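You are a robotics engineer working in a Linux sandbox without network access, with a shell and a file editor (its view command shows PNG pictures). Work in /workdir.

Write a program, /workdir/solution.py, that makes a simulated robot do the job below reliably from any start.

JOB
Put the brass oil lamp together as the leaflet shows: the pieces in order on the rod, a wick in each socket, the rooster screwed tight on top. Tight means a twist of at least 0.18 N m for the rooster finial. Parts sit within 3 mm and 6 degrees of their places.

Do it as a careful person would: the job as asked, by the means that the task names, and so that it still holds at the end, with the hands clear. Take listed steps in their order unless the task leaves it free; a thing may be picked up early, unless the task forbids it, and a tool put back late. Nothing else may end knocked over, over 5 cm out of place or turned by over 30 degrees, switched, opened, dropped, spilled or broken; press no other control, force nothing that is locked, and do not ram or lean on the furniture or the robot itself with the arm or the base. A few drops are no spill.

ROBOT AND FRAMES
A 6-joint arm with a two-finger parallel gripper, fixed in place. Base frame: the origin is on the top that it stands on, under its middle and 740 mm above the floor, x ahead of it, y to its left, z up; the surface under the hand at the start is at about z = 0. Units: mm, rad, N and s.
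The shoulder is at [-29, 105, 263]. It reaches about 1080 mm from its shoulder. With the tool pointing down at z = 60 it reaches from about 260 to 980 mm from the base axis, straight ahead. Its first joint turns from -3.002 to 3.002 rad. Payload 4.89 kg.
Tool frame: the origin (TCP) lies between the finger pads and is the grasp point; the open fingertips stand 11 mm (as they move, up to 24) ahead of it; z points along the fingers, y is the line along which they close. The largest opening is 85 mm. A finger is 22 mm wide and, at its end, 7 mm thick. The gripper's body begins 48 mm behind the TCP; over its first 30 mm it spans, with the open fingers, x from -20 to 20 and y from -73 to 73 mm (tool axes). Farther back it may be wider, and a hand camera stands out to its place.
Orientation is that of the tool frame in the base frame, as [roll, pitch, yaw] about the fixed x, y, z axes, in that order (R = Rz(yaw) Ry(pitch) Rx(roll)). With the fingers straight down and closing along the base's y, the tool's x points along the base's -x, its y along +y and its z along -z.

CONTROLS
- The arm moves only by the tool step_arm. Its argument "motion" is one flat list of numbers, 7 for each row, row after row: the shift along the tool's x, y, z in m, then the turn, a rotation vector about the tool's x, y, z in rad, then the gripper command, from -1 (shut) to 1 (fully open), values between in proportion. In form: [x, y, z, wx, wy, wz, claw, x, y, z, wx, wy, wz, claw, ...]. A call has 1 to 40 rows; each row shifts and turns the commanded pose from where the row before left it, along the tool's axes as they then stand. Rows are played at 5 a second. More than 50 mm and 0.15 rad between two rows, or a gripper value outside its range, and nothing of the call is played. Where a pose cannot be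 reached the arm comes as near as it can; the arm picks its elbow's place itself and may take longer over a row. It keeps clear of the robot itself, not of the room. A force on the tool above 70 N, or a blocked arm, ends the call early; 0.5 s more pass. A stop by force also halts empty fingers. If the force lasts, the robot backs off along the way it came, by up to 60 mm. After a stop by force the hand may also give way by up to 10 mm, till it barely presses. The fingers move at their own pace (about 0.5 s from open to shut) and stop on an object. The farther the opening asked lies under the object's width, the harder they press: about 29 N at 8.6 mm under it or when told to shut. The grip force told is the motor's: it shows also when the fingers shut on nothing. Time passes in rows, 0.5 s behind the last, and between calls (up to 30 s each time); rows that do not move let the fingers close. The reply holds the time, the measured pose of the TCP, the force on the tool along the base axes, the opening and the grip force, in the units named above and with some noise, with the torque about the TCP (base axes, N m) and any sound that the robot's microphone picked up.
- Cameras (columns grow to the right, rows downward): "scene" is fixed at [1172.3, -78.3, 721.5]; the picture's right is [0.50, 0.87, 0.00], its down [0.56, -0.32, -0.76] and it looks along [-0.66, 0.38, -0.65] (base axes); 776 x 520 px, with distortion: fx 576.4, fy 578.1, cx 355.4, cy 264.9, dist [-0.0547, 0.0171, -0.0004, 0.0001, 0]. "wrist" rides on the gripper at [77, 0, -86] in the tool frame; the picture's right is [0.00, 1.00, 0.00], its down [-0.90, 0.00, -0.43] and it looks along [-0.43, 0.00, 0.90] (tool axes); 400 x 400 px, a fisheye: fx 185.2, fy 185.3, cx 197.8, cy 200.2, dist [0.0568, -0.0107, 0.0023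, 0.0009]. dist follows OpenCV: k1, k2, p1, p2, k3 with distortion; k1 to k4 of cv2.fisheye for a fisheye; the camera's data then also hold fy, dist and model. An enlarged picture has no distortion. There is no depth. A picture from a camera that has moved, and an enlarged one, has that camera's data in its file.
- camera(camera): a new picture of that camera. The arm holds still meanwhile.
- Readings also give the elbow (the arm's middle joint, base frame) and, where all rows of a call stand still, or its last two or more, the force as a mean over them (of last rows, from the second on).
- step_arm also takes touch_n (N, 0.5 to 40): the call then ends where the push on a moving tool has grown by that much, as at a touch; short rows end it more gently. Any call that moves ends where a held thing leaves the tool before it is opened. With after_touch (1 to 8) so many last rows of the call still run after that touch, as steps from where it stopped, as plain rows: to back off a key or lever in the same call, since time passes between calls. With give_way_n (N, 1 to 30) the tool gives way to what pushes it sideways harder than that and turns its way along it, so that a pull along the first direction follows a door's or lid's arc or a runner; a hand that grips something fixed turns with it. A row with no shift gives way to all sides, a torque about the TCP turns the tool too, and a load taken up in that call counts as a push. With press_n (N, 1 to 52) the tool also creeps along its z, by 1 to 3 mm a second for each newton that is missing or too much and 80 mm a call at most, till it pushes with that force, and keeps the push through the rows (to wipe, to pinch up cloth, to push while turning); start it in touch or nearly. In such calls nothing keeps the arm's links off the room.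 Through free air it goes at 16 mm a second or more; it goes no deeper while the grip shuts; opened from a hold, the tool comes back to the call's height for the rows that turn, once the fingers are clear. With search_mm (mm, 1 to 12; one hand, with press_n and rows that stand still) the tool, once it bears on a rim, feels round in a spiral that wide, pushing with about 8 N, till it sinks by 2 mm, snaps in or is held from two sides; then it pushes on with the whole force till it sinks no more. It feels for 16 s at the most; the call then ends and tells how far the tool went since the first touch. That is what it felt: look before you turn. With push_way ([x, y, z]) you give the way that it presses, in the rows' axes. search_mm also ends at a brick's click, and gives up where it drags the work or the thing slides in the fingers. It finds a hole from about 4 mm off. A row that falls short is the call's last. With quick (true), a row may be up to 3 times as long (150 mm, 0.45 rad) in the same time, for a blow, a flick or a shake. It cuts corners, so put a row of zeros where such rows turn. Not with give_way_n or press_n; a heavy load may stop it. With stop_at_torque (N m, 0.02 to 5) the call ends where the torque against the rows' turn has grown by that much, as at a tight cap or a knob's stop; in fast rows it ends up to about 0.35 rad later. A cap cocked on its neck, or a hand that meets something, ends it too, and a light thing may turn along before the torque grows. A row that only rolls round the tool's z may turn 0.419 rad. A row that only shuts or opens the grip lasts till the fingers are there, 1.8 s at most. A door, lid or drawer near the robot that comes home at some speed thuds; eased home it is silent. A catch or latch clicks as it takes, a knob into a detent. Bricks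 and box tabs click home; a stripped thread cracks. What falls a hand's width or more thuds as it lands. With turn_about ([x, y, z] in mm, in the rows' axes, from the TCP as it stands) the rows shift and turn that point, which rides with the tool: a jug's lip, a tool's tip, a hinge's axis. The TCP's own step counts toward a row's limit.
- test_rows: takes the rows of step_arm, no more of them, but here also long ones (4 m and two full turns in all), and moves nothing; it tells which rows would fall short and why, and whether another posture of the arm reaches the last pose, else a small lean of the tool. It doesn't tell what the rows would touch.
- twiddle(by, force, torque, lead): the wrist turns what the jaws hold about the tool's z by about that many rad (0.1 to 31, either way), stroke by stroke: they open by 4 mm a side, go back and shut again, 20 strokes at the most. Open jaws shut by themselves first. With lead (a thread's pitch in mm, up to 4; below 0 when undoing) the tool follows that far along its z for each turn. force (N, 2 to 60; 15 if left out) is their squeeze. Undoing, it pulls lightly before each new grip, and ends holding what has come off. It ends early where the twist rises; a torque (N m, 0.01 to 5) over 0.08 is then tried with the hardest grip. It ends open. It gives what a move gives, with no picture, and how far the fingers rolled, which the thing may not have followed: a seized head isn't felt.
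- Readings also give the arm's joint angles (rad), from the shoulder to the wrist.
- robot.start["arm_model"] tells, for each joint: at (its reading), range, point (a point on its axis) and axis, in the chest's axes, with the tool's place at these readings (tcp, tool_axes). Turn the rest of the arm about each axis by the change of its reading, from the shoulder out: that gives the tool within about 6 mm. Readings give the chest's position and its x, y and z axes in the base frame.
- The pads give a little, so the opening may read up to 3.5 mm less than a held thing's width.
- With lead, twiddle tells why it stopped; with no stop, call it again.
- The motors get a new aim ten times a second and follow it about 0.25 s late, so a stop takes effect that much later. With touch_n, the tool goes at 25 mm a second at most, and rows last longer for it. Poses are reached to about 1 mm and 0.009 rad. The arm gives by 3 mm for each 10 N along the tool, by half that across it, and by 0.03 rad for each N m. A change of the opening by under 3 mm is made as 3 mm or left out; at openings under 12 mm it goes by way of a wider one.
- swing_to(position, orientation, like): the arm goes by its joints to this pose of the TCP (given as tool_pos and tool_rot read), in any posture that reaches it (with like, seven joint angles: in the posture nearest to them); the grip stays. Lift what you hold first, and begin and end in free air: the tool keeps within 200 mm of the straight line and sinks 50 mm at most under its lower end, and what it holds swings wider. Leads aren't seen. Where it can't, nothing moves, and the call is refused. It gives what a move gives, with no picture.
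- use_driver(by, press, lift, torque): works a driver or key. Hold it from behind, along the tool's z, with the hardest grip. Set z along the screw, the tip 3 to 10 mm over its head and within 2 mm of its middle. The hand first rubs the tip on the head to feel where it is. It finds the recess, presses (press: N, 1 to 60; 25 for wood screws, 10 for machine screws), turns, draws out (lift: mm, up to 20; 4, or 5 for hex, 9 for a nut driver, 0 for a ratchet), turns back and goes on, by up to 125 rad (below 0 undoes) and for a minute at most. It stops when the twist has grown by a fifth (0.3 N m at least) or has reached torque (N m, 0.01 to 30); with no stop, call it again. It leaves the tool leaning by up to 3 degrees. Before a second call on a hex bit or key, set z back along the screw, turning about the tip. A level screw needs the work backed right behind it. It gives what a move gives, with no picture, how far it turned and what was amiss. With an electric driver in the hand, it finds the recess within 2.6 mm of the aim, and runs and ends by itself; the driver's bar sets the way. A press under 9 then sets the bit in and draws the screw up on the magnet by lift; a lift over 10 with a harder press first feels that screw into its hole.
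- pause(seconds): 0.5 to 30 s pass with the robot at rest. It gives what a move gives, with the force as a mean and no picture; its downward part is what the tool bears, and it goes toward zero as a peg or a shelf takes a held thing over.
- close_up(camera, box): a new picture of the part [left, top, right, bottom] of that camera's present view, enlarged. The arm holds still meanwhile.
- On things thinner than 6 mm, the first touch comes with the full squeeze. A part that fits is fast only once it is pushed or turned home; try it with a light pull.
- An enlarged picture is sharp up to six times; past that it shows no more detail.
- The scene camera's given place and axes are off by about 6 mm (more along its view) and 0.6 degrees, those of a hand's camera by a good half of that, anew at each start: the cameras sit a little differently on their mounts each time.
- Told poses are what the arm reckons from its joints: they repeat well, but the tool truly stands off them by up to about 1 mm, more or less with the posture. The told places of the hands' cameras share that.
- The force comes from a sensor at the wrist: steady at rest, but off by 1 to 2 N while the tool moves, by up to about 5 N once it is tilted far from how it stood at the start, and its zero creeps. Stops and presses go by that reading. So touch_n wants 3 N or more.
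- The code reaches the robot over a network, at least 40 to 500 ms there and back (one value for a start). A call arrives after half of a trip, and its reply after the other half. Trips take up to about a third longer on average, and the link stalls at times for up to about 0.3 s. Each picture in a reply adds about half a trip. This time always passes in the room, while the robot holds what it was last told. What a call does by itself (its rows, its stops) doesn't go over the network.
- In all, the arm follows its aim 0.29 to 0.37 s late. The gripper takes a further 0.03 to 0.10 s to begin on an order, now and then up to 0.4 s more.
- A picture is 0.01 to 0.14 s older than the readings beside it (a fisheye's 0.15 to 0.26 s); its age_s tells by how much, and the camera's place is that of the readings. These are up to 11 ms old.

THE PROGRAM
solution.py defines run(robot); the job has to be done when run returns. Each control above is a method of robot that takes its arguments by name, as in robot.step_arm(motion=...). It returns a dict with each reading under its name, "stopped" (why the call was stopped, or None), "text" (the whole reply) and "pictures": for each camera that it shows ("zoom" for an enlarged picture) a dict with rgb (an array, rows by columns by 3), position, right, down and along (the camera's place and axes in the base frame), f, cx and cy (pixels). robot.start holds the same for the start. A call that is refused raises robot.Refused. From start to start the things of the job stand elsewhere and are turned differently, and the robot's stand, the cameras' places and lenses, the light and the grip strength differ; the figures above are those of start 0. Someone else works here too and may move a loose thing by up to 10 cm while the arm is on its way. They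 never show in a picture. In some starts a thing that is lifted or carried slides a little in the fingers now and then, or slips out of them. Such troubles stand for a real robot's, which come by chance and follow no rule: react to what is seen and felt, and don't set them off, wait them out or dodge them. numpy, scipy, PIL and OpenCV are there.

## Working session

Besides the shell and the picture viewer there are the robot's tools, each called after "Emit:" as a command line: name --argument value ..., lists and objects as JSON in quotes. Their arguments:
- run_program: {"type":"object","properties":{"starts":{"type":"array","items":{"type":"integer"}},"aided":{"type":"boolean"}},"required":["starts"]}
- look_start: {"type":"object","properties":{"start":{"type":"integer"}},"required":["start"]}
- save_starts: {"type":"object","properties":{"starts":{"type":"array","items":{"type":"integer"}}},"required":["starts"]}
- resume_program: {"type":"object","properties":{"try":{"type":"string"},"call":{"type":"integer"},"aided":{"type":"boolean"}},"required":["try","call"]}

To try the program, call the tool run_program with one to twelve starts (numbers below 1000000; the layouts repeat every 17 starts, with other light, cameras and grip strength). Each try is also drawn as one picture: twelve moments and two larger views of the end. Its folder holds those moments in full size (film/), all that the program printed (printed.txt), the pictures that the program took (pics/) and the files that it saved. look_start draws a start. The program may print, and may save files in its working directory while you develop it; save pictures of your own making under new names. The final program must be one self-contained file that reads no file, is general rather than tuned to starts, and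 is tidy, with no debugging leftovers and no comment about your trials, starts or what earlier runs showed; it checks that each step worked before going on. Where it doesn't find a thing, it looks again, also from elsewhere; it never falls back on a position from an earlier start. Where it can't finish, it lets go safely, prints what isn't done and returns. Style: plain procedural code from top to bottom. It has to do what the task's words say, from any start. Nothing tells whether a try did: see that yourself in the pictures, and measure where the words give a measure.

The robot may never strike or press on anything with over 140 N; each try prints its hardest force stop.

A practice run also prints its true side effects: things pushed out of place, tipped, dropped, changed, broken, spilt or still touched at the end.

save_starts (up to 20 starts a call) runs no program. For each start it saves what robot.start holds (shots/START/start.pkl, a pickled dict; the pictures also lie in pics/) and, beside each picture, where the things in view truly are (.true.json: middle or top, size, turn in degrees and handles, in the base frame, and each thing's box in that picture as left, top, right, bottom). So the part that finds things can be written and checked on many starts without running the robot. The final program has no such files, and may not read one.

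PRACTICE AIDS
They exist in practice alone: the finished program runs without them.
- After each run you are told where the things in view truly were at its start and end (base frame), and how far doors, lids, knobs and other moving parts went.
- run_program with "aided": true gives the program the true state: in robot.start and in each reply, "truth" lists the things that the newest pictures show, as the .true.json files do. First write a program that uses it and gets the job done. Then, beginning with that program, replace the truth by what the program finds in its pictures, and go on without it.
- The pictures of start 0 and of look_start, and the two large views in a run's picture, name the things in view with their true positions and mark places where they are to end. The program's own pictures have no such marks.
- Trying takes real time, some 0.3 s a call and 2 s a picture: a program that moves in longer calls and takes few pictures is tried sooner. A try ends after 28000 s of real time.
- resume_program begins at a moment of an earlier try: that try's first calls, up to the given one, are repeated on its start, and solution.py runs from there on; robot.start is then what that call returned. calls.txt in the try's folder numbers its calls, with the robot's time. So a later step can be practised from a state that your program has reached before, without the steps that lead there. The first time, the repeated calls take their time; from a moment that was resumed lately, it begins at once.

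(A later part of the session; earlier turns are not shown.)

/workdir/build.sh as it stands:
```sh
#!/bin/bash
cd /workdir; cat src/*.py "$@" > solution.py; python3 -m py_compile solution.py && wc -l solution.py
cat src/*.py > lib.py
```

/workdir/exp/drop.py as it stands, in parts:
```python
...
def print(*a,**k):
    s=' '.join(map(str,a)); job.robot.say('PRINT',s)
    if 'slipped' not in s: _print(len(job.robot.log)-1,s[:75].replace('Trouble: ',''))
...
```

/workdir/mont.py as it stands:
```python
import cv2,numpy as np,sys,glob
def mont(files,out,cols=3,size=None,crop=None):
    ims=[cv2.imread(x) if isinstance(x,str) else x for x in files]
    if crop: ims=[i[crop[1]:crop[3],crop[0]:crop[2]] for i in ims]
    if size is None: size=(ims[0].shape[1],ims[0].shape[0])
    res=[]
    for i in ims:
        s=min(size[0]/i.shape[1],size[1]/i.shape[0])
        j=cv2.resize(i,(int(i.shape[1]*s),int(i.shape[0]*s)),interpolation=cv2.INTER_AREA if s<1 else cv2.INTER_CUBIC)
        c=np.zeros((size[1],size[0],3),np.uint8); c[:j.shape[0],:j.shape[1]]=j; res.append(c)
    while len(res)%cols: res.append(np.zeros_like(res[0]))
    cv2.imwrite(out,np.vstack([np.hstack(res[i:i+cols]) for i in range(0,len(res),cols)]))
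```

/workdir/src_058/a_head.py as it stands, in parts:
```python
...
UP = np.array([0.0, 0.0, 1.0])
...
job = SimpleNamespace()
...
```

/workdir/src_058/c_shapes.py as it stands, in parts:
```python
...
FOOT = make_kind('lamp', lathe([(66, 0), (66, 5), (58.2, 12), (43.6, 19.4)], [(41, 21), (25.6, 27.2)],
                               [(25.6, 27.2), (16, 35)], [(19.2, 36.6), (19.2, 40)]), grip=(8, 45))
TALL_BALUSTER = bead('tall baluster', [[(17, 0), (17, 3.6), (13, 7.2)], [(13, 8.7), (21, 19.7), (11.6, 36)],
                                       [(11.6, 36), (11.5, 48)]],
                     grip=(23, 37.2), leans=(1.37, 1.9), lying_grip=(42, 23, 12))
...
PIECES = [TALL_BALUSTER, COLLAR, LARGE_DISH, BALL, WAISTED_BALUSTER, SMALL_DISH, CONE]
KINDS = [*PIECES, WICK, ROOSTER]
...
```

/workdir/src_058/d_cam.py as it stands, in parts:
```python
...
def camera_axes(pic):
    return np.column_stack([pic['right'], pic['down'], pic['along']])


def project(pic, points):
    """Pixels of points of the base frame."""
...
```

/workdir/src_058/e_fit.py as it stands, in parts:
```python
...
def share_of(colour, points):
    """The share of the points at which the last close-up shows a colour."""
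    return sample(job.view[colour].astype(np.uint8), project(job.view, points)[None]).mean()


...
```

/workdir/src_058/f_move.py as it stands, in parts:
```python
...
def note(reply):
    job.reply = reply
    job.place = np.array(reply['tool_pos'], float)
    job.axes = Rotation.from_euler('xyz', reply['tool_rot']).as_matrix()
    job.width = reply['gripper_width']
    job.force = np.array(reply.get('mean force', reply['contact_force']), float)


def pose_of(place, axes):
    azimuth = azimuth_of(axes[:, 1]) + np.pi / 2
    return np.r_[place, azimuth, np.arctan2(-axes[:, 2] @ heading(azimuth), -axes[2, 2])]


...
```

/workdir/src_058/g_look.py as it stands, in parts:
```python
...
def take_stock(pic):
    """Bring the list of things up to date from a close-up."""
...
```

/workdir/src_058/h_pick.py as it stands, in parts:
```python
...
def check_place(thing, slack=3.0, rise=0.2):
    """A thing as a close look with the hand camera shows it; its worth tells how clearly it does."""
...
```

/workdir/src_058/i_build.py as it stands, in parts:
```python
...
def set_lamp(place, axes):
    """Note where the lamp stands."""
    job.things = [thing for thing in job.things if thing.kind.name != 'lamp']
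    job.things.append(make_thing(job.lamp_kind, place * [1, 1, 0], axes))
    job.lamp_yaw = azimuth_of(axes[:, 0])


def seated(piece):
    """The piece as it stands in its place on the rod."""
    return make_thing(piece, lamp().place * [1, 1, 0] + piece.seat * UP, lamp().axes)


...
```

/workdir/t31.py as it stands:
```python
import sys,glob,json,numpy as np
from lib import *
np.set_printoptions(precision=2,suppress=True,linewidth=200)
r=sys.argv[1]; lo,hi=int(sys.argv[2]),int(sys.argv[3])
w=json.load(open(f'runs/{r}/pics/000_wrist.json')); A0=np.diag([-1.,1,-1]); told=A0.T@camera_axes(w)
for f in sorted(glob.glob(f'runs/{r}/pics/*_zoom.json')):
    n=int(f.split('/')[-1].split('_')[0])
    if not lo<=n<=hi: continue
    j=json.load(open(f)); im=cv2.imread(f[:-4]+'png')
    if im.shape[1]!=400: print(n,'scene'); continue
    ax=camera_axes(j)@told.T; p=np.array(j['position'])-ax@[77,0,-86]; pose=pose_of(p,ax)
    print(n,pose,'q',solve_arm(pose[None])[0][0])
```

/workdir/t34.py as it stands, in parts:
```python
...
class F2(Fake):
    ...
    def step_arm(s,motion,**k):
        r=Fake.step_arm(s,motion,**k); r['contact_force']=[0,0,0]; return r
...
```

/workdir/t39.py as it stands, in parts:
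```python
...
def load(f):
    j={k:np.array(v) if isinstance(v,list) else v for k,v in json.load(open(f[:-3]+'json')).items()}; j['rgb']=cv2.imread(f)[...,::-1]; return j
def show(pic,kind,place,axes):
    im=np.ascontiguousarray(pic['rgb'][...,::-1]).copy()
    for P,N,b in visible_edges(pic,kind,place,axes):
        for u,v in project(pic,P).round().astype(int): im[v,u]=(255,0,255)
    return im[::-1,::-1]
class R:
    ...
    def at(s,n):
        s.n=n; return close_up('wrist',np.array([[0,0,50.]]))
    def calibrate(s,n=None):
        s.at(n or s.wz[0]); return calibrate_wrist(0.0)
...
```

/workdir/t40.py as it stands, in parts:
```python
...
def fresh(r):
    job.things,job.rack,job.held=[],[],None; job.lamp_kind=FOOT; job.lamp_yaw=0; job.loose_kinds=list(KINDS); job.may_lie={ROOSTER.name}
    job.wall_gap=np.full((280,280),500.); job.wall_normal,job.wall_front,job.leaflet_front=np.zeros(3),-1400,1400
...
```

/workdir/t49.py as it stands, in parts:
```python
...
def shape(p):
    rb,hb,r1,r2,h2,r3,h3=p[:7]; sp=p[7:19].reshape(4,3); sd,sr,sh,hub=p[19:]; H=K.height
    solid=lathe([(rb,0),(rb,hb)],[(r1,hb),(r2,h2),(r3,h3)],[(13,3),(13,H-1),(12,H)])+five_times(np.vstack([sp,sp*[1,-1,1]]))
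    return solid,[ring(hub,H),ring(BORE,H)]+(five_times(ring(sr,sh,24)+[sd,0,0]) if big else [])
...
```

View /tmp/m.png

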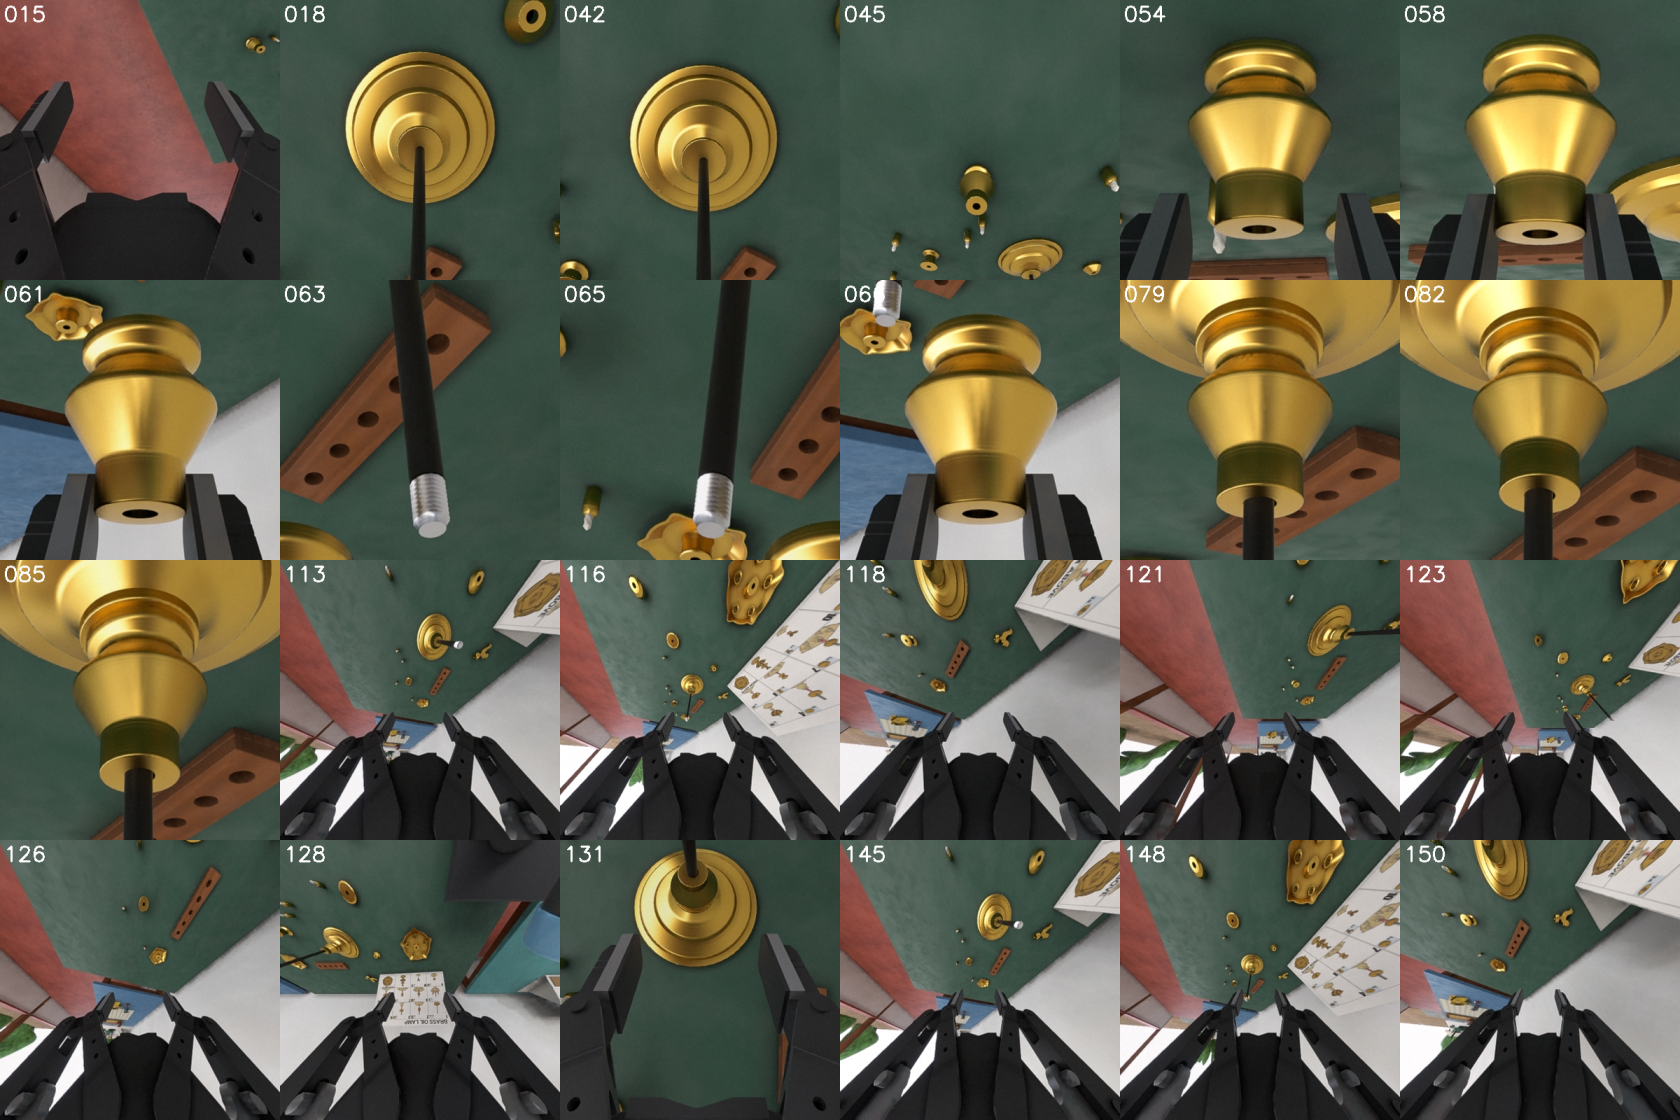

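```bash
cd /workdir && cat t39.py; echo ------; cat t40.py | head -40; echo -----; cat exp/dev.py | head -60; cat exp/r6.py
```

```text
# offline wrist calibration of an unaided run from its saved pictures
import sys,glob,json,numpy as np
import lib
from lib import *
from mont import mont
np.set_printoptions(precision=2,suppress=True,linewidth=200)
def load(f):
    j={k:np.array(v) if isinstance(v,list) else v for k,v in json.load(open(f[:-3]+'json')).items()}; j['rgb']=cv2.imread(f)[...,::-1]; return j
def show(pic,kind,place,axes):
    im=np.ascontiguousarray(pic['rgb'][...,::-1]).copy()
    for P,N,b in visible_edges(pic,kind,place,axes):
        for u,v in project(pic,P).round().astype(int): im[v,u]=(255,0,255)
    return im[::-1,::-1]
class R:
    def __init__(s,run):
        s.run=run; w=load(f'runs/{run}/pics/000_wrist.png'); job.wrist=w
        job.scene_turn=np.eye(3); job.casts={c:[colour_cast(cv2.imread(f'runs/{run}/pics/000_{c}.png')[...,::-1])] for c in ('scene','wrist')}
        along=np.array([-0.43,0,0.90]); along/=np.linalg.norm(along); job.told_axes=job.wrist_axes=np.column_stack([[0,1,0],np.cross(along,[0,1,0]),along]); job.told_place=job.wrist_place=np.array([77.,0,-86])
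        A=camera_axes(w)@job.told_axes.T; a=azimuth_of(A[:,1])+np.pi/2; job.told_axes=job.wrist_axes=tool_axes(np.r_[0,0,0,a,0]).T@camera_axes(w)
        s.wz=[int(f.split('/')[-1][:3]) for f in sorted(glob.glob(f'runs/{run}/pics/*_zoom.png')) if cv2.imread(f).shape[1]==400]
        job.robot=s; job.width=85.2; job.place=np.zeros(3); job.axes=np.eye(3)
    def close_up(s,**k): return {'pictures':{'zoom':load(f'runs/{s.run}/pics/{s.n:03d}_zoom.png')}}
    def at(s,n):
        s.n=n; return close_up('wrist',np.array([[0,0,50.]]))
    def calibrate(s,n=None):
        s.at(n or s.wz[0]); return calibrate_wrist(0.0)
if __name__=='__main__':
    r=R(sys.argv[1]); old=lib.fit; shares=[]
    def f(*a): o=old(*a); shares.append((o[2],*(job.axes.T@(o[0]-job.place)))); return o
    lib.fit=f; r.calibrate(); lib.fit=old; print(np.array(shares)); print(job.wrist_place-job.told_place)
    pic=r.at(r.wz[0]); pads=SimpleNamespace(solid=[],lines=pad_lines(job.width)); ims=[show(pic,pads,job.place,job.axes)]
    for a in sys.argv[2:]:
        n,w=a.split(':'); pic=r.at(int(n)); ims.append(show(pic,SimpleNamespace(solid=[],lines=pad_lines(float(w))),job.place,job.axes))
    mont(ims,'/tmp/m.png',cols=3,size=(520,520))
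------
from t39 import *
def fresh(r):
    job.things,job.rack,job.held=[],[],None; job.lamp_kind=FOOT; job.lamp_yaw=0; job.loose_kinds=list(KINDS); job.may_lie={ROOSTER.name}
    job.wall_gap=np.full((280,280),500.); job.wall_normal,job.wall_front,job.leaflet_front=np.zeros(3),-1400,1400
if __name__=='__main__':
    r=R(sys.argv[1]); r.calibrate(); ims=[]
    for n in r.wz[1:8]: r.at(n)
    for a in sys.argv[2:]:
        fresh(r); far,near,name=a.split(':'); kind=getattr(lib,name); job.loose_kinds=[kind]
        pic=r.at(int(far)); take_stock(pic); t=listed(kind)[0]; ims.append(show(pic,kind,t.place,t.axes))
        r.n=int(near); seen=check_place(t); print(a,t.worth,t.place,seen.worth,seen.place,azimuth_of(t.axes[:,2]),azimuth_of(seen.axes[:,2]))
        ims.append(show(job.view,kind,seen.place,seen.axes))
    mont(ims,'/tmp/m.png',cols=4,size=(390,390))
-----
import builtins, pickle, time, sys, traceback, os
np.set_printoptions(precision=2,suppress=True,linewidth=200)
def _who():
    f=sys._getframe(2); n=[]
    while f and len(n)<3:
        if f.f_code.co_name not in ('send','move_by','play','f','<genexpr>','<lambda>','_fit','slide'): n.append(f.f_code.co_name)
        f=f.f_back
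    return '<'.join(n[:2])
class Rec:
    def __init__(s,robot): s.r=robot; s.start=robot.start; s.log=[('start',{},robot.start)]; s.Refused=robot.Refused; s.out=open('trace.txt','w')
    def say(s,*a): builtins.print(len(s.log)-1,*a,file=s.out,flush=True)
    def __getattr__(s,name):
        def f(**k):
            out=getattr(s.r,name)(**k); s.log.append((name,k,pickle.loads(pickle.dumps(out))))
            if 'tool_pos' in out:
                s.say(name,_who(),'t',out['time_s'],'n',len(k.get('motion',[]))//7,np.array(out['tool_pos']),'err',(np.array(out['tool_pos'])-(sys._getframe(1).f_locals['place'] if sys._getframe(1).f_code.co_name=='send' else job.aim_place)).round(1),'F',np.array(out.get('mean force',out['contact_force'])).round(1),'T',np.array(out['wrist_torque']),'w',out['gripper_width'],out['stopped'] or '',out.get('sound',''),[l for l in out['text'].split('\n') if 'sound' in l or 'hear' in l or 'leant' in l] or '')
            return out
        return f
    def save(s): pickle.dump(s.log,open('log.pkl','wb'))
_fit0=fit
def fit(pic,kind,place,axes,freedom,slack=3.0):
    r=_fit0(pic,kind,place,axes,freedom,slack); w=_who()
    if 'recognise' not in w:
        job.robot.say('  fit',w,getattr(kind,'name','pads'),r[0],'d',r[0]-place,'turn',(Rotation.from_matrix(r[1]@axes.T).as_rotvec()*57.3).round(1),'share',round(r[2],2))
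        im=np.ascontiguousarray(pic['rgb'][...,::-1]).copy()
        for P,N,b in visible_edges(pic,kind,r[0],r[1]):
            for u,v in project(pic,P).round().astype(int): im[v,u]=(255,0,255)
        cv2.imwrite(f'fit_{len(job.robot.log)-1:04d}_{slack:g}.jpg',im[::-1,::-1])
    return r
_rec0=recognise
def recognise(pic,ev,mask):
    r=_rec0(pic,ev,mask); job.robot.say('  rec',pic['camera'],*((r.kind.name,r.middle.round(1),round(r.worth,2)) if r else ('none',on_plane(pic,mask[:,0].mean(0),12).round()))); return r
def checkpoint(name):
    d={k:v for k,v in vars(job).items() if k!='robot'}
    pickle.dump((d,PIECES,WICK,ROOSTER,FOOT),open(f'ck_{len(job.robot.log)-1:04d}.pkl','wb')); job.robot.say('CHECKPOINT',name)
def restore(robot,path):
    d=pickle.load(open(path,'rb'))[0]; K={k.name:k for k in [*PIECES,WICK,ROOSTER,FOOT]}
    kind=lambda k:K.get(k.name,k)
    def thing(t):
        n=make_thing(kind(t.kind),t.place,t.axes); n.worth=t.worth; return n
    vars(job).update(d); job.robot=robot; n=len(KINDS)-len(job.loose_kinds); K['lamp']=job.lamp_kind=lamp_with(PIECES[:n]) if n else FOOT
    job.things=[thing(t) for t in job.things]; job.held=job.held and thing(job.held)
    job.loose_kinds=[kind(k) for k in job.loose_kinds]
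    if 'tool_pos' in robot.start:
        told=job.place; note(robot.start)
        if np.linalg.norm(told-job.place)>1.5: robot.say('RESUMED ELSEWHERE',job.place-told); job.aim_place=job.aim_place+job.place-told
_run,_attempt,_print,_share=run,attempt,print,share_of
def print(*a,**k):
    _print(len(job.robot.log)-1,*a,**k); job.robot.say('PRINT',*a)
def share_of(c,p):
    r=_share(c,p); job.robot.say('  share',_who(),c,round(float(r),2)); return r
def attempt(step,*a):
    checkpoint(step.__name__+' '+' '.join(str(getattr(x,'name',x)) for x in a)); return _attempt(step,*a)
def run(robot):
    robot=Rec(robot)
    try: _run(robot)
    finally: robot.save()
```

```bash
cd /workdir && cat > t51.py <<'E'
from t40 import *
r=R('059_start4053'); r.calibrate(); print(job.wrist_place-job.told_place)
for n in r.wz[1:3]: r.at(n)
fresh(r); ims=[]
for n in (79,82,85,186):
    r.n=n; set_lamp(np.array([593.,256.5,0]),np.eye(3))
    for dx in ([0,0,0],[1.5,0,0],[0,1.5,0],[-1.5,-1.5,0]):
        set_lamp(np.array([593.,256.5,0])+dx,np.eye(3))
        seen=check_place(seated(TALL_BALUSTER),3.0 if n==79 else 6.0,rise=2)
        print(n,dx,round(seen.worth,2),seen.place,share_of('brass', seen.place + np.outer(np.arange(0, 5, 0.5), UP)))
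    ims.append(show(job.view,TALL_BALUSTER,seen.place,seen.axes))
mont(ims,'/tmp/m.png',cols=4,size=(400,400))
E
python t51.py
```

```text
[-1.93  1.84  4.92]
79 [0, 0, 0] 0.55 [592.34 257.7   38.02] 1.0
79 [1.5, 0, 0] 0.56 [593.39 258.32  37.52] 1.0
79 [0, 1.5, 0] 0.55 [592.47 257.77  37.96] 1.0
79 [-1.5, -1.5, 0] 0.55 [592.45 257.76  37.97] 1.0
82 [0, 0, 0] 0.6 [592.32 257.86  37.5 ] 1.0
82 [1.5, 0, 0] 0.61 [592.48 257.96  37.39] 1.0
82 [0, 1.5, 0] 0.6 [592.41 257.92  37.44] 1.0
82 [-1.5, -1.5, 0] 0.59 [592.09 257.74  37.65] 1.0
85 [0, 0, 0] 0.63 [592.9  258.03  37.21] 1.0
85 [1.5, 0, 0] 0.64 [593.01 258.09  37.14] 1.0
85 [0, 1.5, 0] 0.64 [592.96 258.07  37.18] 1.0
85 [-1.5, -1.5, 0] 0.61 [592.7  257.91  37.34] 1.0
186 [0, 0, 0] 0.63 [592.63 257.95  37.29] 1.0
186 [1.5, 0, 0] 0.63 [592.75 258.02  37.22] 1.0
186 [0, 1.5, 0] 0.63 [592.7  257.99  37.25] 1.0
186 [-1.5, -1.5, 0] 0.61 [592.32 257.76  37.49] 1.0
```

View /tmp/m.png

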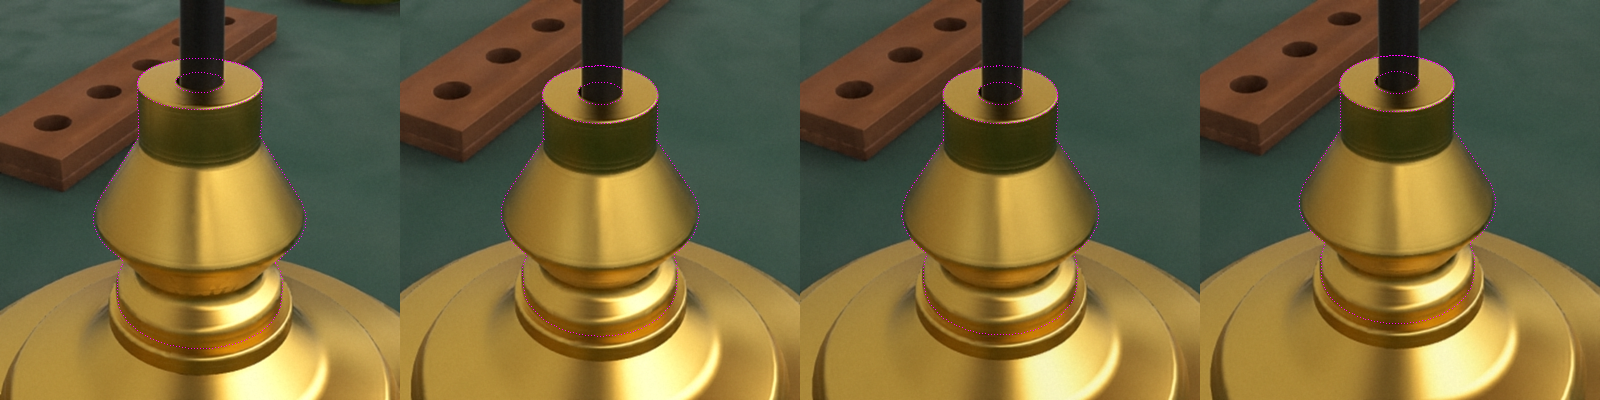

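```bash
cd /workdir && cat > t52.py <<'E'
# replay all looks of an unaided run up to a picture number; list things and the room at a piece
from t40 import *
run=sys.argv[1]; hi=int(sys.argv[2])
r=R(run); r.calibrate(); fresh(r); job.failed_grips=[]
job.wall = job.table = np.zeros((280,280), np.uint8); job.table_middle=np.zeros(3)
lib.robot_mask=lambda pic: np.zeros(pic['brass'].shape,bool)
set_lamp(np.array([593.,256.5,0]),np.eye(3)); job.may_lie={k.name for k in KINDS}
for n in [113,116,118,121,123,126,128,131,145,148,150,152,155,157,159,163,166,180,182]:
    pic=r.at(n); before=list(job.things); take_stock(pic)
    print(n,[(t.kind.name,t.middle.round(),round(t.worth,2),round(t.axes[2,2],1)) for t in job.things if not any(t is b for b in before)])
E
python t52.py 059_start4053 200 | cut -c1-700; python t31.py 059_start4053 186 500 | awk '{printf "%s;", $0}' | cut -c1-2500
```

```text
113 [('lamp', array([588., 255.,  22.]), np.float64(0.91), np.float64(1.0)), ('cone bead', array([442., 308.,   9.]), np.float64(0.71), np.float64(1.0)), ('rooster', array([564., 465.,  13.]), np.float64(0.61), np.float64(-0.2)), ('small dish', array([922., 340.,  12.]), np.float64(0.85), np.float64(1.0)), ('waisted baluster', array([785., 201.,  16.]), np.float64(0.88), np.float64(1.0)), ('wick', array([513.,  87.,  12.]), np.float64(0.69), np.float64(1.0))]
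116 [('lamp', array([587., 254.,  22.]), np.float64(0.89), np.float64(1.0)), ('ball bead', array([383.,  -8.,  13.]), np.float64(0.71), np.float64(1.0)), ('flat collar', array([444., 102.,   6.]), np.float64(0.83), np.float64(1.0)), ('cone bead', array([444., 305.,   9.]), np.float64(0.62), np.float64(1.0)), ('rooster', array([561., 461.,  13.]), np.float64(0.66), np.float64(-0.2)), ('small dish', array([917., 339.,  10.]), np.float64(0.52), np.float64(1.0)), ('waisted baluster', array([782., 200.,  16.]), np.float64(0.64), np.float64(0.0)), ('cone bead', array([642., 271.,   9.]), np.float64(0.35), np.float64(1.0))]
118 [('rooster', array([564., 457.,  13.]), np.float64(0.7), np.float64(-0.2)), ('small dish', array([922., 345.,  14.]), np.float64(0.81), np.float64(1.0)), ('waisted baluster', array([789., 200.,  16.]), np.float64(0.89), np.float64(1.0)), ('wick', array([698., 151.,  12.]), np.float64(0.82), np.float64(1.0)), ('wick', array([820., 139.,  12.]), np.float64(0.82), np.float64(1.0)), ('flat collar', array([636., 260.,   6.]), np.float64(0.33), np.float64(1.0))]
121 [('lamp', array([587., 260.,  22.]), np.float64(0.91), np.float64(1.0)), ('small dish', array([926., 341.,  10.]), np.float64(0.86), np.float64(1.0)), ('ball bead', array([586., 321.,  17.]), np.float64(0.51), np.float64(0.0)), ('waisted baluster', array([785., 203.,  16.]), np.float64(0.88), np.float64(1.0)), ('wick', array([512.,  91.,  12.]), np.float64(0.56), np.float64(1.0)), ('wick', array([893., 364.,  12.]), np.float64(0.35), np.float64(1.0))]
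123 [('lamp', array([587., 257.,  22.]), np.float64(0.88), np.float64(1.0)), ('flat collar', array([443., 108.,   6.]), np.float64(0.83), np.float64(1.0)), ('rooster', array([562., 462.,  13.]), np.float64(0.75), np.float64(-0.2)), ('cone bead', array([444., 311.,   9.]), np.float64(0.49), np.float64(1.0)), ('ball bead', array([382.,  -5.,  13.]), np.float64(0.59), np.float64(1.0)), ('tall baluster', array([625., 303.,  20.]), np.float64(0.42), np.float64(1.0)), ('waisted baluster', array([783., 204.,  16.]), np.float64(0.8), np.float64(0.0))]
126 [('small dish', array([928., 342.,  11.]), np.float64(0.93), np.float64(1.0)), ('waisted baluster', array([785., 201.,  16.]), np.float64(0.93), np.float64(1.0)), ('wick', array([893., 360.,   6.]), np.float64(0.31), np.float64(0.0))]
128 [('lamp', array([592., 253.,  22.]), np.float64(0.74), np.float64(1.0)), ('large dish', array([233., 260.,  12.]), np.float64(0.91), np.float64(1.0)), ('flat collar', array([447., 101.,   6.]), np.float64(0.82), np.float64(1.0)), ('small dish', array([924., 339.,  10.]), np.float64(0.59), np.float64(1.0)), ('waisted baluster', array([663., 273.,  16.]), np.float64(0.48), np.float64(0.0)), ('cone bead', array([437., 299.,  18.]), np.float64(0.76), np.float64(0.0)), ('rooster', array([564., 453.,  13.]), np.float64(0.57), np.float64(-0.2)), ('wick', array([519.,  85.,  12.]), np.float64(0.73), np.float64(1.0)), ('wick', array([706., 152.,   6.]), np.float64(0.91), np.float64(0.0))]
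131 [('lamp', array([590., 256.,  22.]), np.float64(0.91), np.float64(1.0))]
145 [('lamp', array([587., 255.,  22.]), np.float64(0.92), np.float64(1.0)), ('cone bead', array([442., 308.,   9.]), np.float64(0.77), np.float64(1.0)), ('rooster', array([563., 462.,  13.]), np.float64(0.63), np.float64(-0.2)), ('small dish', array([920., 340.,  12.]), np.float64(0.82), np.float64(1.0)), ('waisted baluster', array([785., 201.,  16.]), np.float64(0.86), np.float64(1.0)), ('wick', array([512.,  86.,  12.]), np.float64(0.62), np.float64(1.0)), ('wick', array([897., 375.,  12.]), np.float64(0.32), np.float64(1.0))]
148 [('lamp', array([587., 254.,  22.]), np.float64(0.9), np.float64(1.0)), ('ball bead', array([382.,  -8.,  13.]), np.float64(0.73), np.float64(1.0)), ('flat collar', array([444., 102.,   6.]), np.float64(0.87), np.float64(1.0)), ('cone bead', array([444., 300.,  14.]), np.float64(0.54), np.float64(-0.6)), ('rooster', array([562., 455.,  13.]), np.float64(0.67), np.float64(-0.2)), ('waisted baluster', array([778., 200.,  16.]), np.float64(0.7), np.float64(0.0)), ('cone bead', array([643., 271.,   9.]), np.float64(0.32), np.float64(1.0)), ('wick', array([548., 497.,   6.]), np.float64(0.32), np.float64(0.0))]
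150 [('rooster', array([563., 458.,  13.]), np.float64(0.75), np.float64(-0.2)), ('small dish', array([925., 342.,  10.]), np.float64(0.76), np.float64(1.0)), ('waisted baluster', array([787., 200.,  16.]), np.float64(0.82), np.float64(1.0)), ('wick', array([696., 151.,  12.]), np.float64(0.92), np.float64(1.0)), ('wick', array([819., 136.,  12.]), np.float64(0.92), np.float64(1.0)), ('cone bead', array([638., 253.,   9.]), np.float64(0.37), np.float64(1.0))]
152 [('lamp', array([587., 260.,  22.]), np.float64(0.91), np.float64(1.0)), ('small dish', array([924., 342.,  10.]), np.float64(0.88), np.float64(1.0)), ('cone bead', array([585., 334.,   9.]), np.float64(0.41), np.float64(1.0)), ('waisted baluster', array([786., 204.,  16.]), np.float64(0.88), np.float64(1.0)), ('wick', array([512.,  92.,  12.]), np.float64(0.59), np.float64(1.0))]
155 [('lamp', array([587., 258.,  22.]), np.float64(0.85), np.float64(1.0)), ('flat collar', array([443., 108.,   6.]), np.float64(0.82), np.float64(1.0)), ('rooster', array([562., 462.,  13.]), np.float64(0.73), np.float64(-0.2)), ('cone bead', array([444., 311.,   9.]), np.float64(0.56), np.float64(1.0)), ('ball bead', array([382.,  -3.,  13.]), np.float64(0.6), np.float64(1.0)), ('small dish', array([922., 340.,  10.]), np.float64(0.83), np.float64(1.0)), ('tall baluster', array([626., 306.,  20.]), np.float64(0.43), np.float64(1.0)), ('waisted baluster', array([781., 201.,  16.]), np.float64(0.78), np.float64(0.0)), ('flat collar', array([263., 300.,   6.]), np.float64(0.34), np.float64(
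157 [('small dish', array([927., 341.,  12.]), np.float64(0.93), np.float64(1.0)), ('waisted baluster', array([785., 202.,  16.]), np.float64(0.9), np.float64(1.0))]
159 [('lamp', array([591., 253.,  22.]), np.float64(0.74), np.float64(1.0)), ('large dish', array([232., 260.,  14.]), np.float64(0.87), np.float64(1.0)), ('flat collar', array([447., 102.,   6.]), np.float64(0.81), np.float64(1.0)), ('waisted baluster', array([660., 273.,  16.]), np.float64(0.52), np.float64(0.0)), ('small dish', array([924., 339.,  10.]), np.float64(0.59), np.float64(1.0)), ('cone bead', array([436., 300.,  18.]), np.float64(0.79), np.float64(0.0)), ('rooster', array([562., 453.,  13.]), np.float64(0.72), np.float64(-0.2)), ('wick', array([525.,  84.,   6.]), np.float64(0.81), np.float64(0.0)), ('wick', array([705., 152.,   6.]), np.float64(0.89), np.float64(0.0)), ('wick'
163 [('lamp', array([594., 258.,  22.]), np.float64(0.77), np.float64(1.0)), ('tall baluster', array([523., 224.,  21.]), np.float64(0.37), np.float64(0.2)), ('cone bead', array([449., 309.,   9.]), np.float64(0.81), np.float64(1.0)), ('wick', array([702., 156.,  12.]), np.float64(1.06), np.float64(1.0)), ('wick', array([672., 129.,  12.]), np.float64(1.0), np.float64(1.0)), ('wick', array([519.,  89.,  12.]), np.float64(0.85), np.float64(1.0))]
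166 [('lamp', array([590., 256.,  22.]), np.float64(0.66), np.float64(1.0)), ('cone bead', array([447., 307.,   9.]), np.float64(0.84), np.float64(1.0)), ('cone bead', array([651., 296.,  14.]), np.float64(0.47), np.float64(-0.6))]
180 [('lamp', array([588., 256.,  22.]), np.float64(0.93), np.float64(1.0)), ('cone bead', array([442., 308.,   9.]), np.float64(0.76), np.float64(1.0)), ('rooster', array([564., 463.,  13.]), np.float64(0.6), np.float64(-0.2)), ('small dish', array([921., 340.,  12.]), np.float64(0.84), np.float64(1.0)), ('waisted baluster', array([785., 201.,  16.]), np.float64(0.9), np.float64(1.0)), ('wick', array([513.,  87.,  12.]), np.float64(0.57), np.float64(1.0)), ('wick', array([895., 367.,   6.]), np.float64(0.35), np.float64(0.0))]
182 [('lamp', array([588., 254.,  22.]), np.float64(0.89), np.float64(1.0)), ('ball bead', array([382.,  -8.,  13.]), np.float64(0.74), np.float64(1.0)), ('flat collar', array([444., 102.,   6.]), np.float64(0.84), np.float64(1.0)), ('cone bead', array([444., 304.,   9.]), np.float64(0.57), np.float64(1.0)), ('rooster', array([562., 456.,  13.]), np.float64(0.59), np.float64(-0.2)), ('waisted baluster', array([780., 200.,  16.]), np.float64(0.69), np.float64(1.0))]
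186 [537.79 224.96 165.59   3.66   0.67] q [ 0.05  0.33  2.46  3.4   1.29 -0.38];189 scene;190 scene;191 scene;192 scene;193 scene;194 scene;195 scene;197 scene;198 scene;200 [696.23 233.31 300.15   3.48   0.3 ] q [ 0.13  0.33  1.67  2.3   1.51 -0.2 ];202 [473.48 239.44 300.66   3.66   0.31] q [ 0.19 -0.15  2.2   2.34  1.47 -0.32];205 [689.84 465.01 300.5    3.84   0.3 ] q [ 0.44  0.57  1.31  2.17  1.5  -0.24];207 [698.05  -0.44 300.05   3.14   0.3 ] q [-0.24  0.24  1.78  2.32  1.5  -0.22];209 [478.37  -0.12 300.47   3.14   0.3 ] q [-0.4  -0.32  2.32  2.28  1.46 -0.37];211 [915.81 232.67 299.21   3.48   0.3 ] q [ 0.09  0.85  0.83  1.97  1.5  -0.24];214 [218.55 259.55 302.41   4.71   0.31] q [ 0.28 -0.73  2.44  1.8   1.27 -1.27];217 [648.11 269.34 181.93   0.52   0.67] q [0.28 0.88 0.95 1.18 1.72 2.95];221 scene;222 scene;223 scene;224 scene;225 scene;226 scene;227 scene;228 scene;229 scene;232 [695.71 232.87 299.74   3.49   0.3 ] q [ 0.13  0.33  1.67  2.29  1.51 -0.21];234 [473.14 239.53 300.81   3.66   0.3 ] q [ 0.19 -0.15  2.19  2.34  1.48 -0.31];236 [689.64 464.52 299.94   3.83   0.3 ] q [ 0.44  0.57  1.31  2.17  1.5  -0.24];238 [697.85  -1.34 299.11   3.14   0.3 ] q [-0.24  0.24  1.79  2.32  1.5  -0.23];240 [478.07  -0.59 299.63   3.14   0.3 ] q [-0.4  -0.32  2.32  2.28  1.46 -0.38];243 [915.3  232.39 298.41   3.49   0.3 ] q [ 0.09  0.85  0.84  1.98  1.5  -0.24];245 [220.13 260.15 305.11   4.71   0.31] q [ 0.29 -0.72  2.43  1.8   1.28 -1.27];248 [649.51 270.05 181.25   0.52   0.67] q [0.28 0.89 0.94 1.17 1.72 2.95];252 scene;253 scene;254 scene;255 scene;256 scene;257 scene;258 scene;259 scene;260 scene;262 [697.39 233.84 298.14   3.49   0.3 ] q [ 0.13  0.34  1.67  2.3   1.51 -0.21];265 [474.55 240.37 300.11   3.66   0.3 ] q [ 0.19 -0.14  2.19  2.34  1.48 -0.31];267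 [247.03 225.19 184.26   1.04   0.67] q [0.63 0.1  2.18 1.65 1.83 2.81];270 scene;271 scene;272 scene;273 scene;274 scene;275 scene;276 scene;277 scene;278 scene;280 [696.71 233.93 298.12   3.49   0.3 ] q [ 0.13  0.34  1.66  2.29  1.51 -0.2 ];283 [474.53 239.61 303.84   3.66   0.3 ] q [ 0.19 -0.14  2.18  2.32  1.47 -0.32];285 [689.58 465.25 301.34   3.84   0.3 ] q [ 0.44  0.57  1.3   2.16  1.5  -0.24];287 [699.86   0.13 301.2    3.14   0.29] q [-0.24  0.25  1.77  2.3   1.5  -0.23];289 [480.57  -0.12 303.28   3.14   0.29] q [-0.39 -0.31  2.3   2.26  1.46 -0.37];291 [623.68 308.43 183.93   1.22   0.67] q [0.45 0.78 1.17 1.43 2.01 2.5 ];294 [560.53 195.93 184.75   4.01   0.66] q [-0.13  0.24  2
```

```bash
cd /workdir && ls runs/059_start4051/pics | tail -40 | grep png | tr '\n' ' '; grep -n "" runs/059_start4051/calls.txt | sed -n 255,285p | tr '\n' ';'; python - <<'E'
import glob,cv2,numpy as np
from mont import mont
fs=sorted(glob.glob(f'runs/059_start4051/pics/*.png'))
ims=[]
w=[f for f in fs if cv2.imread(f).shape[1]==400][-5:]
for f in w+[sorted(glob.glob('runs/059_start4051/film/*.png'),key=lambda f:int(f.split('/')[-1][:2]))[-1]]:
    im=cv2.imread(f); cv2.putText(im,f.split('/')[-1][:3],(5,30),0,1,(255,255,255),2); ims.append(im)
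mont(ims,'/tmp/m.png',cols=3,size=(560,400))
E
python t31.py 059_start4051 310 400
```

```text
258_zoom.png 261_zoom.png 268_zoom.png 271_zoom.png 274_zoom.png 276_zoom.png 289_zoom.png 291_zoom.png 298_zoom.png 303_scene.png 304_zoom.png 305_zoom.png 306_zoom.png 307_zoom.png 308_zoom.png 309_zoom.png 310_zoom.png 312_zoom.png 320_zoom.png 324_zoom.png 255:255 463.8 s step_arm;256:256 465.2 s step_arm;257:257 466.7 s step_arm;258:258 466.8 s close_up;259:259 470.7 s step_arm;260:260 479.6 s step_arm;261:261 481.6 s step_arm;262:262 481.8 s camera;263:263 482.1 s close_up;264:264 483.1 s close_up;265:265 483.8 s close_up;266:266 484.4 s close_up;267:267 485.0 s close_up;268:268 485.9 s close_up;269:269 486.1 s close_up;270:270 493.2 s step_arm;271:271 493.4 s close_up;272:272 496.7 s step_arm;273:273 501.4 s step_arm;274:274 503.4 s step_arm;275:275 505.0 s step_arm;276:276 506.4 s step_arm;277:277 507.9 s step_arm;278:278 508.0 s close_up;279:279 509.6 s step_arm;280:280 511.7 s step_arm;281:281 513.6 s step_arm;282:282 513.7 s close_up;283:283 515.2 s step_arm;284:284 516.2 s step_arm;285:285 517.3 s step_arm;310 scene
312 [ 147.76 -241.31  146.92    2.09   -0.76] q [-1.48  0.16  2.27  1.71  1.86 -0.32]
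320 [ 145.45 -245.78   27.43    2.09   -0.77] q [-1.48  0.49  2.32  2.09  1.87 -0.32]
324 [ 146.52 -246.45   48.4     2.09   -0.76] q [-1.48  0.42  2.32  2.03  1.86 -0.33]
```

View /tmp/m.png

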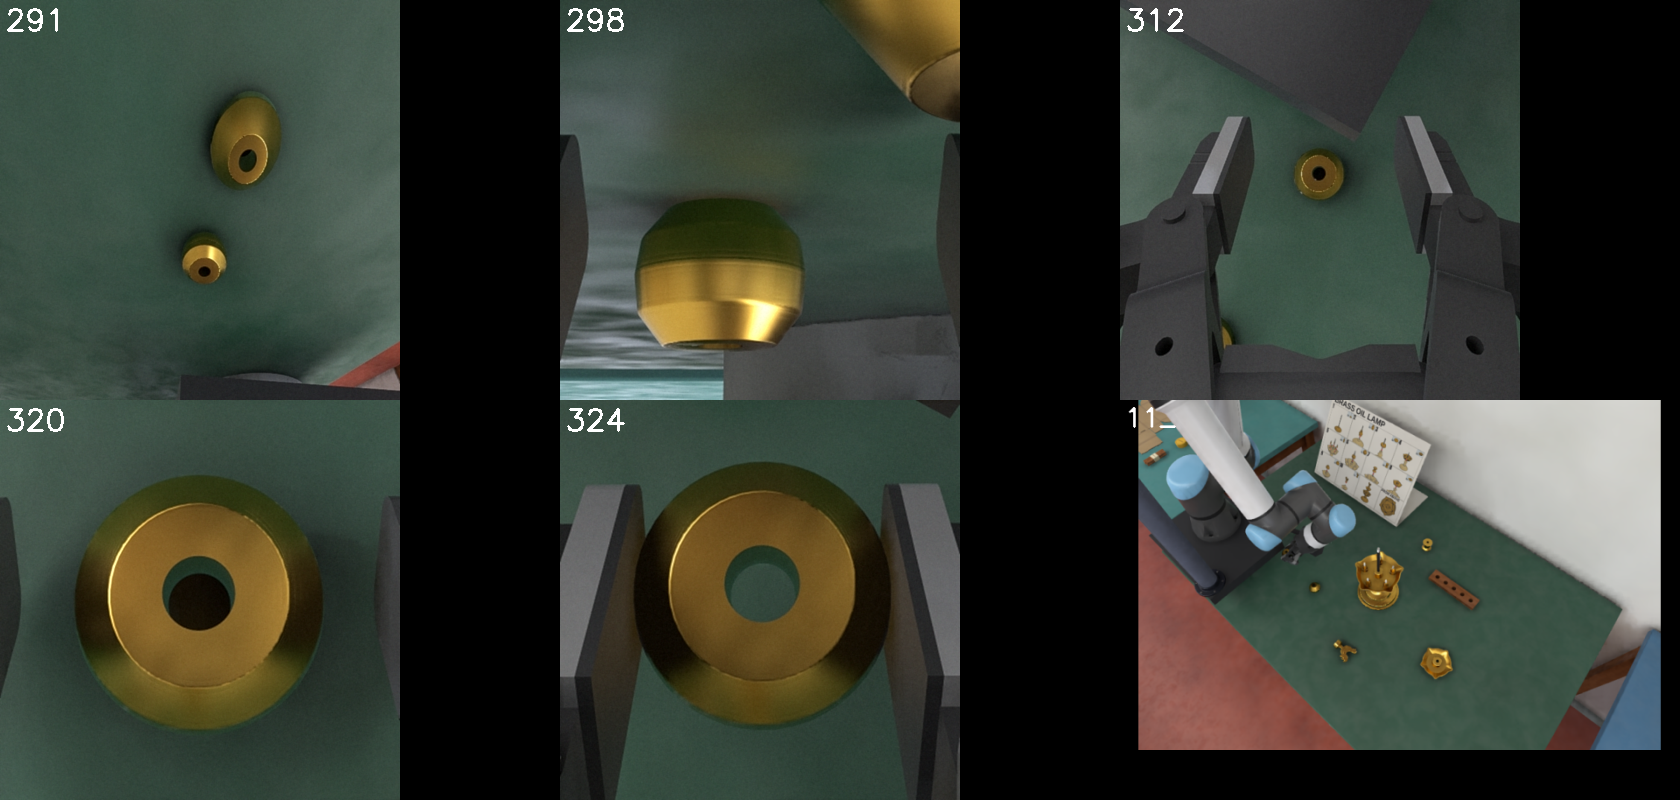

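```bash
cd /workdir && cat > exp/r13.py <<'E'
def run(robot):
    job.robot=robot; r=robot.step_arm(motion=[0,0,0,0,0,0,-1]); note(r); job.held=None
    job.aim_place, job.aim_axes, job.opening = job.place, job.axes, 0.0
    print(r['text'])
    def rows(shifts):
        return [float(v) for s in shifts for v in (*(job.axes.T@np.array(s)/1000),0,0,0,-1)]
    for name,s in (('up',[[0,0,10]]*10),('out-up',[[3,-10,10]]*10),('out',[[3,-10,0]]*6),('out then up',[[3,-10,0]]*2+[[0,0,15]]*8)):
        print(name,robot.test_rows(motion=rows(s))['text'])
    r=robot.step_arm(motion=rows([[0,0,10]]*10)); print(r['text'])
E
./build.sh exp/r13.py
```

```text
1934 solution.py
```

Emit:
resume_program --try "059_start4051" --call 282

```text
start 4051: the program ran to its end; ended at 517 s after 6 calls; force stops 0; side effects: lamp ball is still touched; picture: runs/060_start4051/film.png
truly, at the start (base frame, mm): oil lamp foot middle [258.0, -525.0, 119.0], turned -74.0 degrees; tall baluster middle [231.0, -394.0, 24.0], turned -108.0 degrees; flat lamp collar middle [108.0, -677.0, 7.0], turned -4.0 degrees; large oil dish middle [368.0, -166.0, 14.0], turned 116.0 degrees; ball bead middle [143.0, -299.0, 13.0], turned 17.0 degrees; waisted baluster middle [496.0, -536.0, 16.0], turned -57.0 degrees; small oil dish middle [195.0, -797.0, 12.0], turned 158.0 degrees; cone bead middle [133.0, -361.0, 10.0], turned 154.0 degrees; lamp wick middle [594.0, -708.0, 18.0], turned -71.0 degrees; lamp wick middle [484.0, -700.0, 18.0], turned -23.0 degrees; lamp wick middle [292.0, -691.0, 18.0], turned -166.0 degrees; lamp wick middle [493.0, -818.0, 18.0], turned 10.0 degrees; lamp wick middle [389.0, -899.0, 18.0], turned 164.0 degrees; rooster finial middle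 [45.0, -577.0, 10.0], turned 2.0 degrees; lamp leaflet middle [588.0, -190.0, 133.0], turned -90.0 degrees
truly, at the end (base frame, mm): oil lamp foot middle [258.0, -522.0, 119.0], turned -74.0 degrees; large oil dish middle [256.0, -527.0, 115.0], turned -19.0 degrees; ball bead middle [142.0, -238.0, 64.0], turned 21.0 degrees; waisted baluster middle [496.0, -536.0, 16.0], turned -57.0 degrees; small oil dish middle [195.0, -797.0, 12.0], turned 158.0 degrees; cone bead middle [133.0, -361.0, 10.0], turned 154.0 degrees; lamp wick middle [244.0, -563.0, 123.0], turned 69.0 degrees; lamp wick middle [215.0, -521.0, 123.0], turned -26.0 degrees; lamp wick middle [294.0, -498.0, 123.0], turned 17.0 degrees; lamp wick middle [246.0, -481.0, 123.0], turned -52.0 degrees; lamp wick middle [292.0, -549.0, 123.0], turned -4.0 degrees; rooster finial middle [45.0, -577.0, 10.0], turned 2.0 degrees; lamp leaflet middle [588.0, -190.0, 133.0], turned -90.0 degrees
time_s: 514.8
tool_pos: [146.2, -246.0, 48.5]
tool_rot: [3.142, -0.757, 2.096]
contact_force: [-0.3, -0.9, -1.7]
mean force: [-0.22, -0.85, -1.7]
wrist_torque: [0.06, -0.04, -0.07]
gripper_width: 33.2
finger_force: 42.7
joint angles: [-1.482, 0.424, 0.0, 2.318, 2.033, 1.866, -0.326]
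elbow: [83.1, -173.0, 651.0]
joints allow a turn about the tool's z of: [3.316, -2.618]
chest position: [-0.1, -0.0, 263.0]
chest axes: [[1.0, 0.0, 0.0], [0.0, 1.0, 0.0], [0.0, 0.0, 1.0]]
up would fall short: row 4, 5, 6, 7, 8, 9, 10 (row 4: the arm would meet the robot's body; short by 10.0 mm and 0.0 rad; another posture of the arm reaches the last pose)
out-up every row is in reach
out every row is in reach
out then up every row is in reach
time_s: 517.1
tool_pos: [146.3, -245.9, 77.6]
tool_rot: [3.142, -0.757, 2.096]
contact_force: [-0.2, -1.0, -1.7]
wrist_torque: [0.07, -0.03, -0.05]
gripper_width: 33.2
finger_force: 42.7
joint angles: [-1.48, 0.34, 0.0, 2.307, 1.939, 1.864, -0.325]
elbow: [80.0, -140.0, 663.9]
out of reach, approached as far as the arm can: row 4 (row 4: the arm would meet the robot's body; short by 10.0 mm and 0.0 rad)
joints allow a turn about the tool's z of: [1.047, 0.0]
chest position: [-0.1, -0.0, 263.0]
chest axes: [[1.0, 0.0, 0.0], [0.0, 1.0, 0.0], [0.0, 0.0, 1.0]]
```

```bash
cd /workdir && ./build.sh && cat > t53.py <<'E'
# margins of seen_on_rod in unaided runs
from t40 import *
import collections
res=collections.defaultdict(list)
for d in sorted(glob.glob(sys.argv[1])):
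    run=d.split('/')[-1]
    if 'assembled' not in open(d+'/printed.txt').read(): continue
    r=R(run); r.calibrate(); fresh(r); poses={}
    for n in r.wz:
        j=json.load(open(f'{d}/pics/{n:03d}_zoom.json')); j={k:np.array(v) if isinstance(v,list) else v for k,v in j.items()}
        ax=camera_axes(j)@job.told_axes.T; poses[n]=(pose_of(j['position']-ax@job.told_place,ax),j)
    top=[n for n in r.wz if poses[n][0][2]>270 and abs(poses[n][0][4])<0.1][-2:]
    rod=np.mean([poses[n][0][:3] for n in top],0)*[1,1,0]
    for n in r.wz[1:6]: r.at(n)
    for piece in PIECES:
        for n in r.wz:
            pose,j=poses[n]; px=project(j,rod+piece.seat*UP+piece.points)
            c=(px.min(0)+px.max(0))/2; size=np.ptp(px,axis=0).max()/400
            if np.abs(c-200).max()<22 and 0.45<size<1 and np.linalg.norm(pose[:2]-rod[:2])<60 and piece.seat+20<pose[2]<piece.seat+110:
                r.n=n; job.lamp_kind=FOOT; set_lamp(rod,np.eye(3)); seen=check_place(seated(piece),4.0,rise=2)
                res[piece.name].append((seen.worth,seen.place[2]-piece.seat,share_of('brass', seen.place + np.outer(np.arange(0, 5, 0.5), UP)),run[-4:],n)); break
for k,v in res.items():
    a=np.array([x[:3] for x in v],float); print(k,len(v),'worth',np.percentile(a[:,0],[0,10,50]),'dz',np.percentile(a[:,1],[0,10,50,90,100]),'brass',np.percentile(a[:,2],[0,10,50]), [x[3:] for x in v if x[0]<0.42 or x[2]<0.8])
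E
time python t53.py 'runs/05[789]_*'
```

```text
1925 solution.py
tall baluster 29 worth [0.54 0.55 0.61] dz [-1.85 -1.32 -0.62  0.02  0.21] brass [1. 1. 1.] []
large dish 34 worth [0.73 0.75 0.79] dz [-0.94 -0.09  0.18  0.76  1.01] brass [1. 1. 1.] []
small dish 30 worth [0.5  0.73 0.79] dz [-0.78 -0.37  0.11  0.58  1.  ] brass [1. 1. 1.] []
cone bead 33 worth [0.14 0.15 0.2 ] dz [-3.41 -2.39 -0.28  0.84  2.26] brass [0. 0. 0.] [('4024', 54), ('4025', 417), ('4026', 444), ('4027', 392), ('4028', 421), ('4029', 408), ('4030', 53), ('4031', 52), ('4032', 57), ('4033', 420), ('4034', 424), ('4035', 397), ('4036', 425), ('4038', 398), ('4039', 91), ('4040', 460), ('4041', 383), ('4042', 407), ('4043', 300), ('4044', 61), ('4045', 393), ('4046', 393), ('4047', 50), ('4048', 83), ('4049', 59), ('4052', 157), ('4054', 413), ('4055', 421), ('4056', 415), ('4057', 413), ('4058', 415), ('4059', 425)]
flat collar 31 worth [0.11 0.15 0.68] dz [-0.97 -0.24  0.23  0.74  1.39] brass [0. 1. 1.] [('4030', 273), ('4037', 254), ('4044', 177), ('4045', 172), ('4046', 278), ('4050', 198), ('4056', 175), ('4059', 242)]
ball bead 20 worth [0.3  0.62 0.68] dz [-0.77 -0.41 -0.04  0.45  0.6 ] brass [1. 1. 1.] [('4050', 339)]
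waisted baluster 22 worth [0.65 0.68 0.72] dz [-1.26 -0.72 -0.3   0.17  0.67] brass [1. 1. 1.] []
real	1m56.194s
user	1m52.596s
sys	0m6.168s
```

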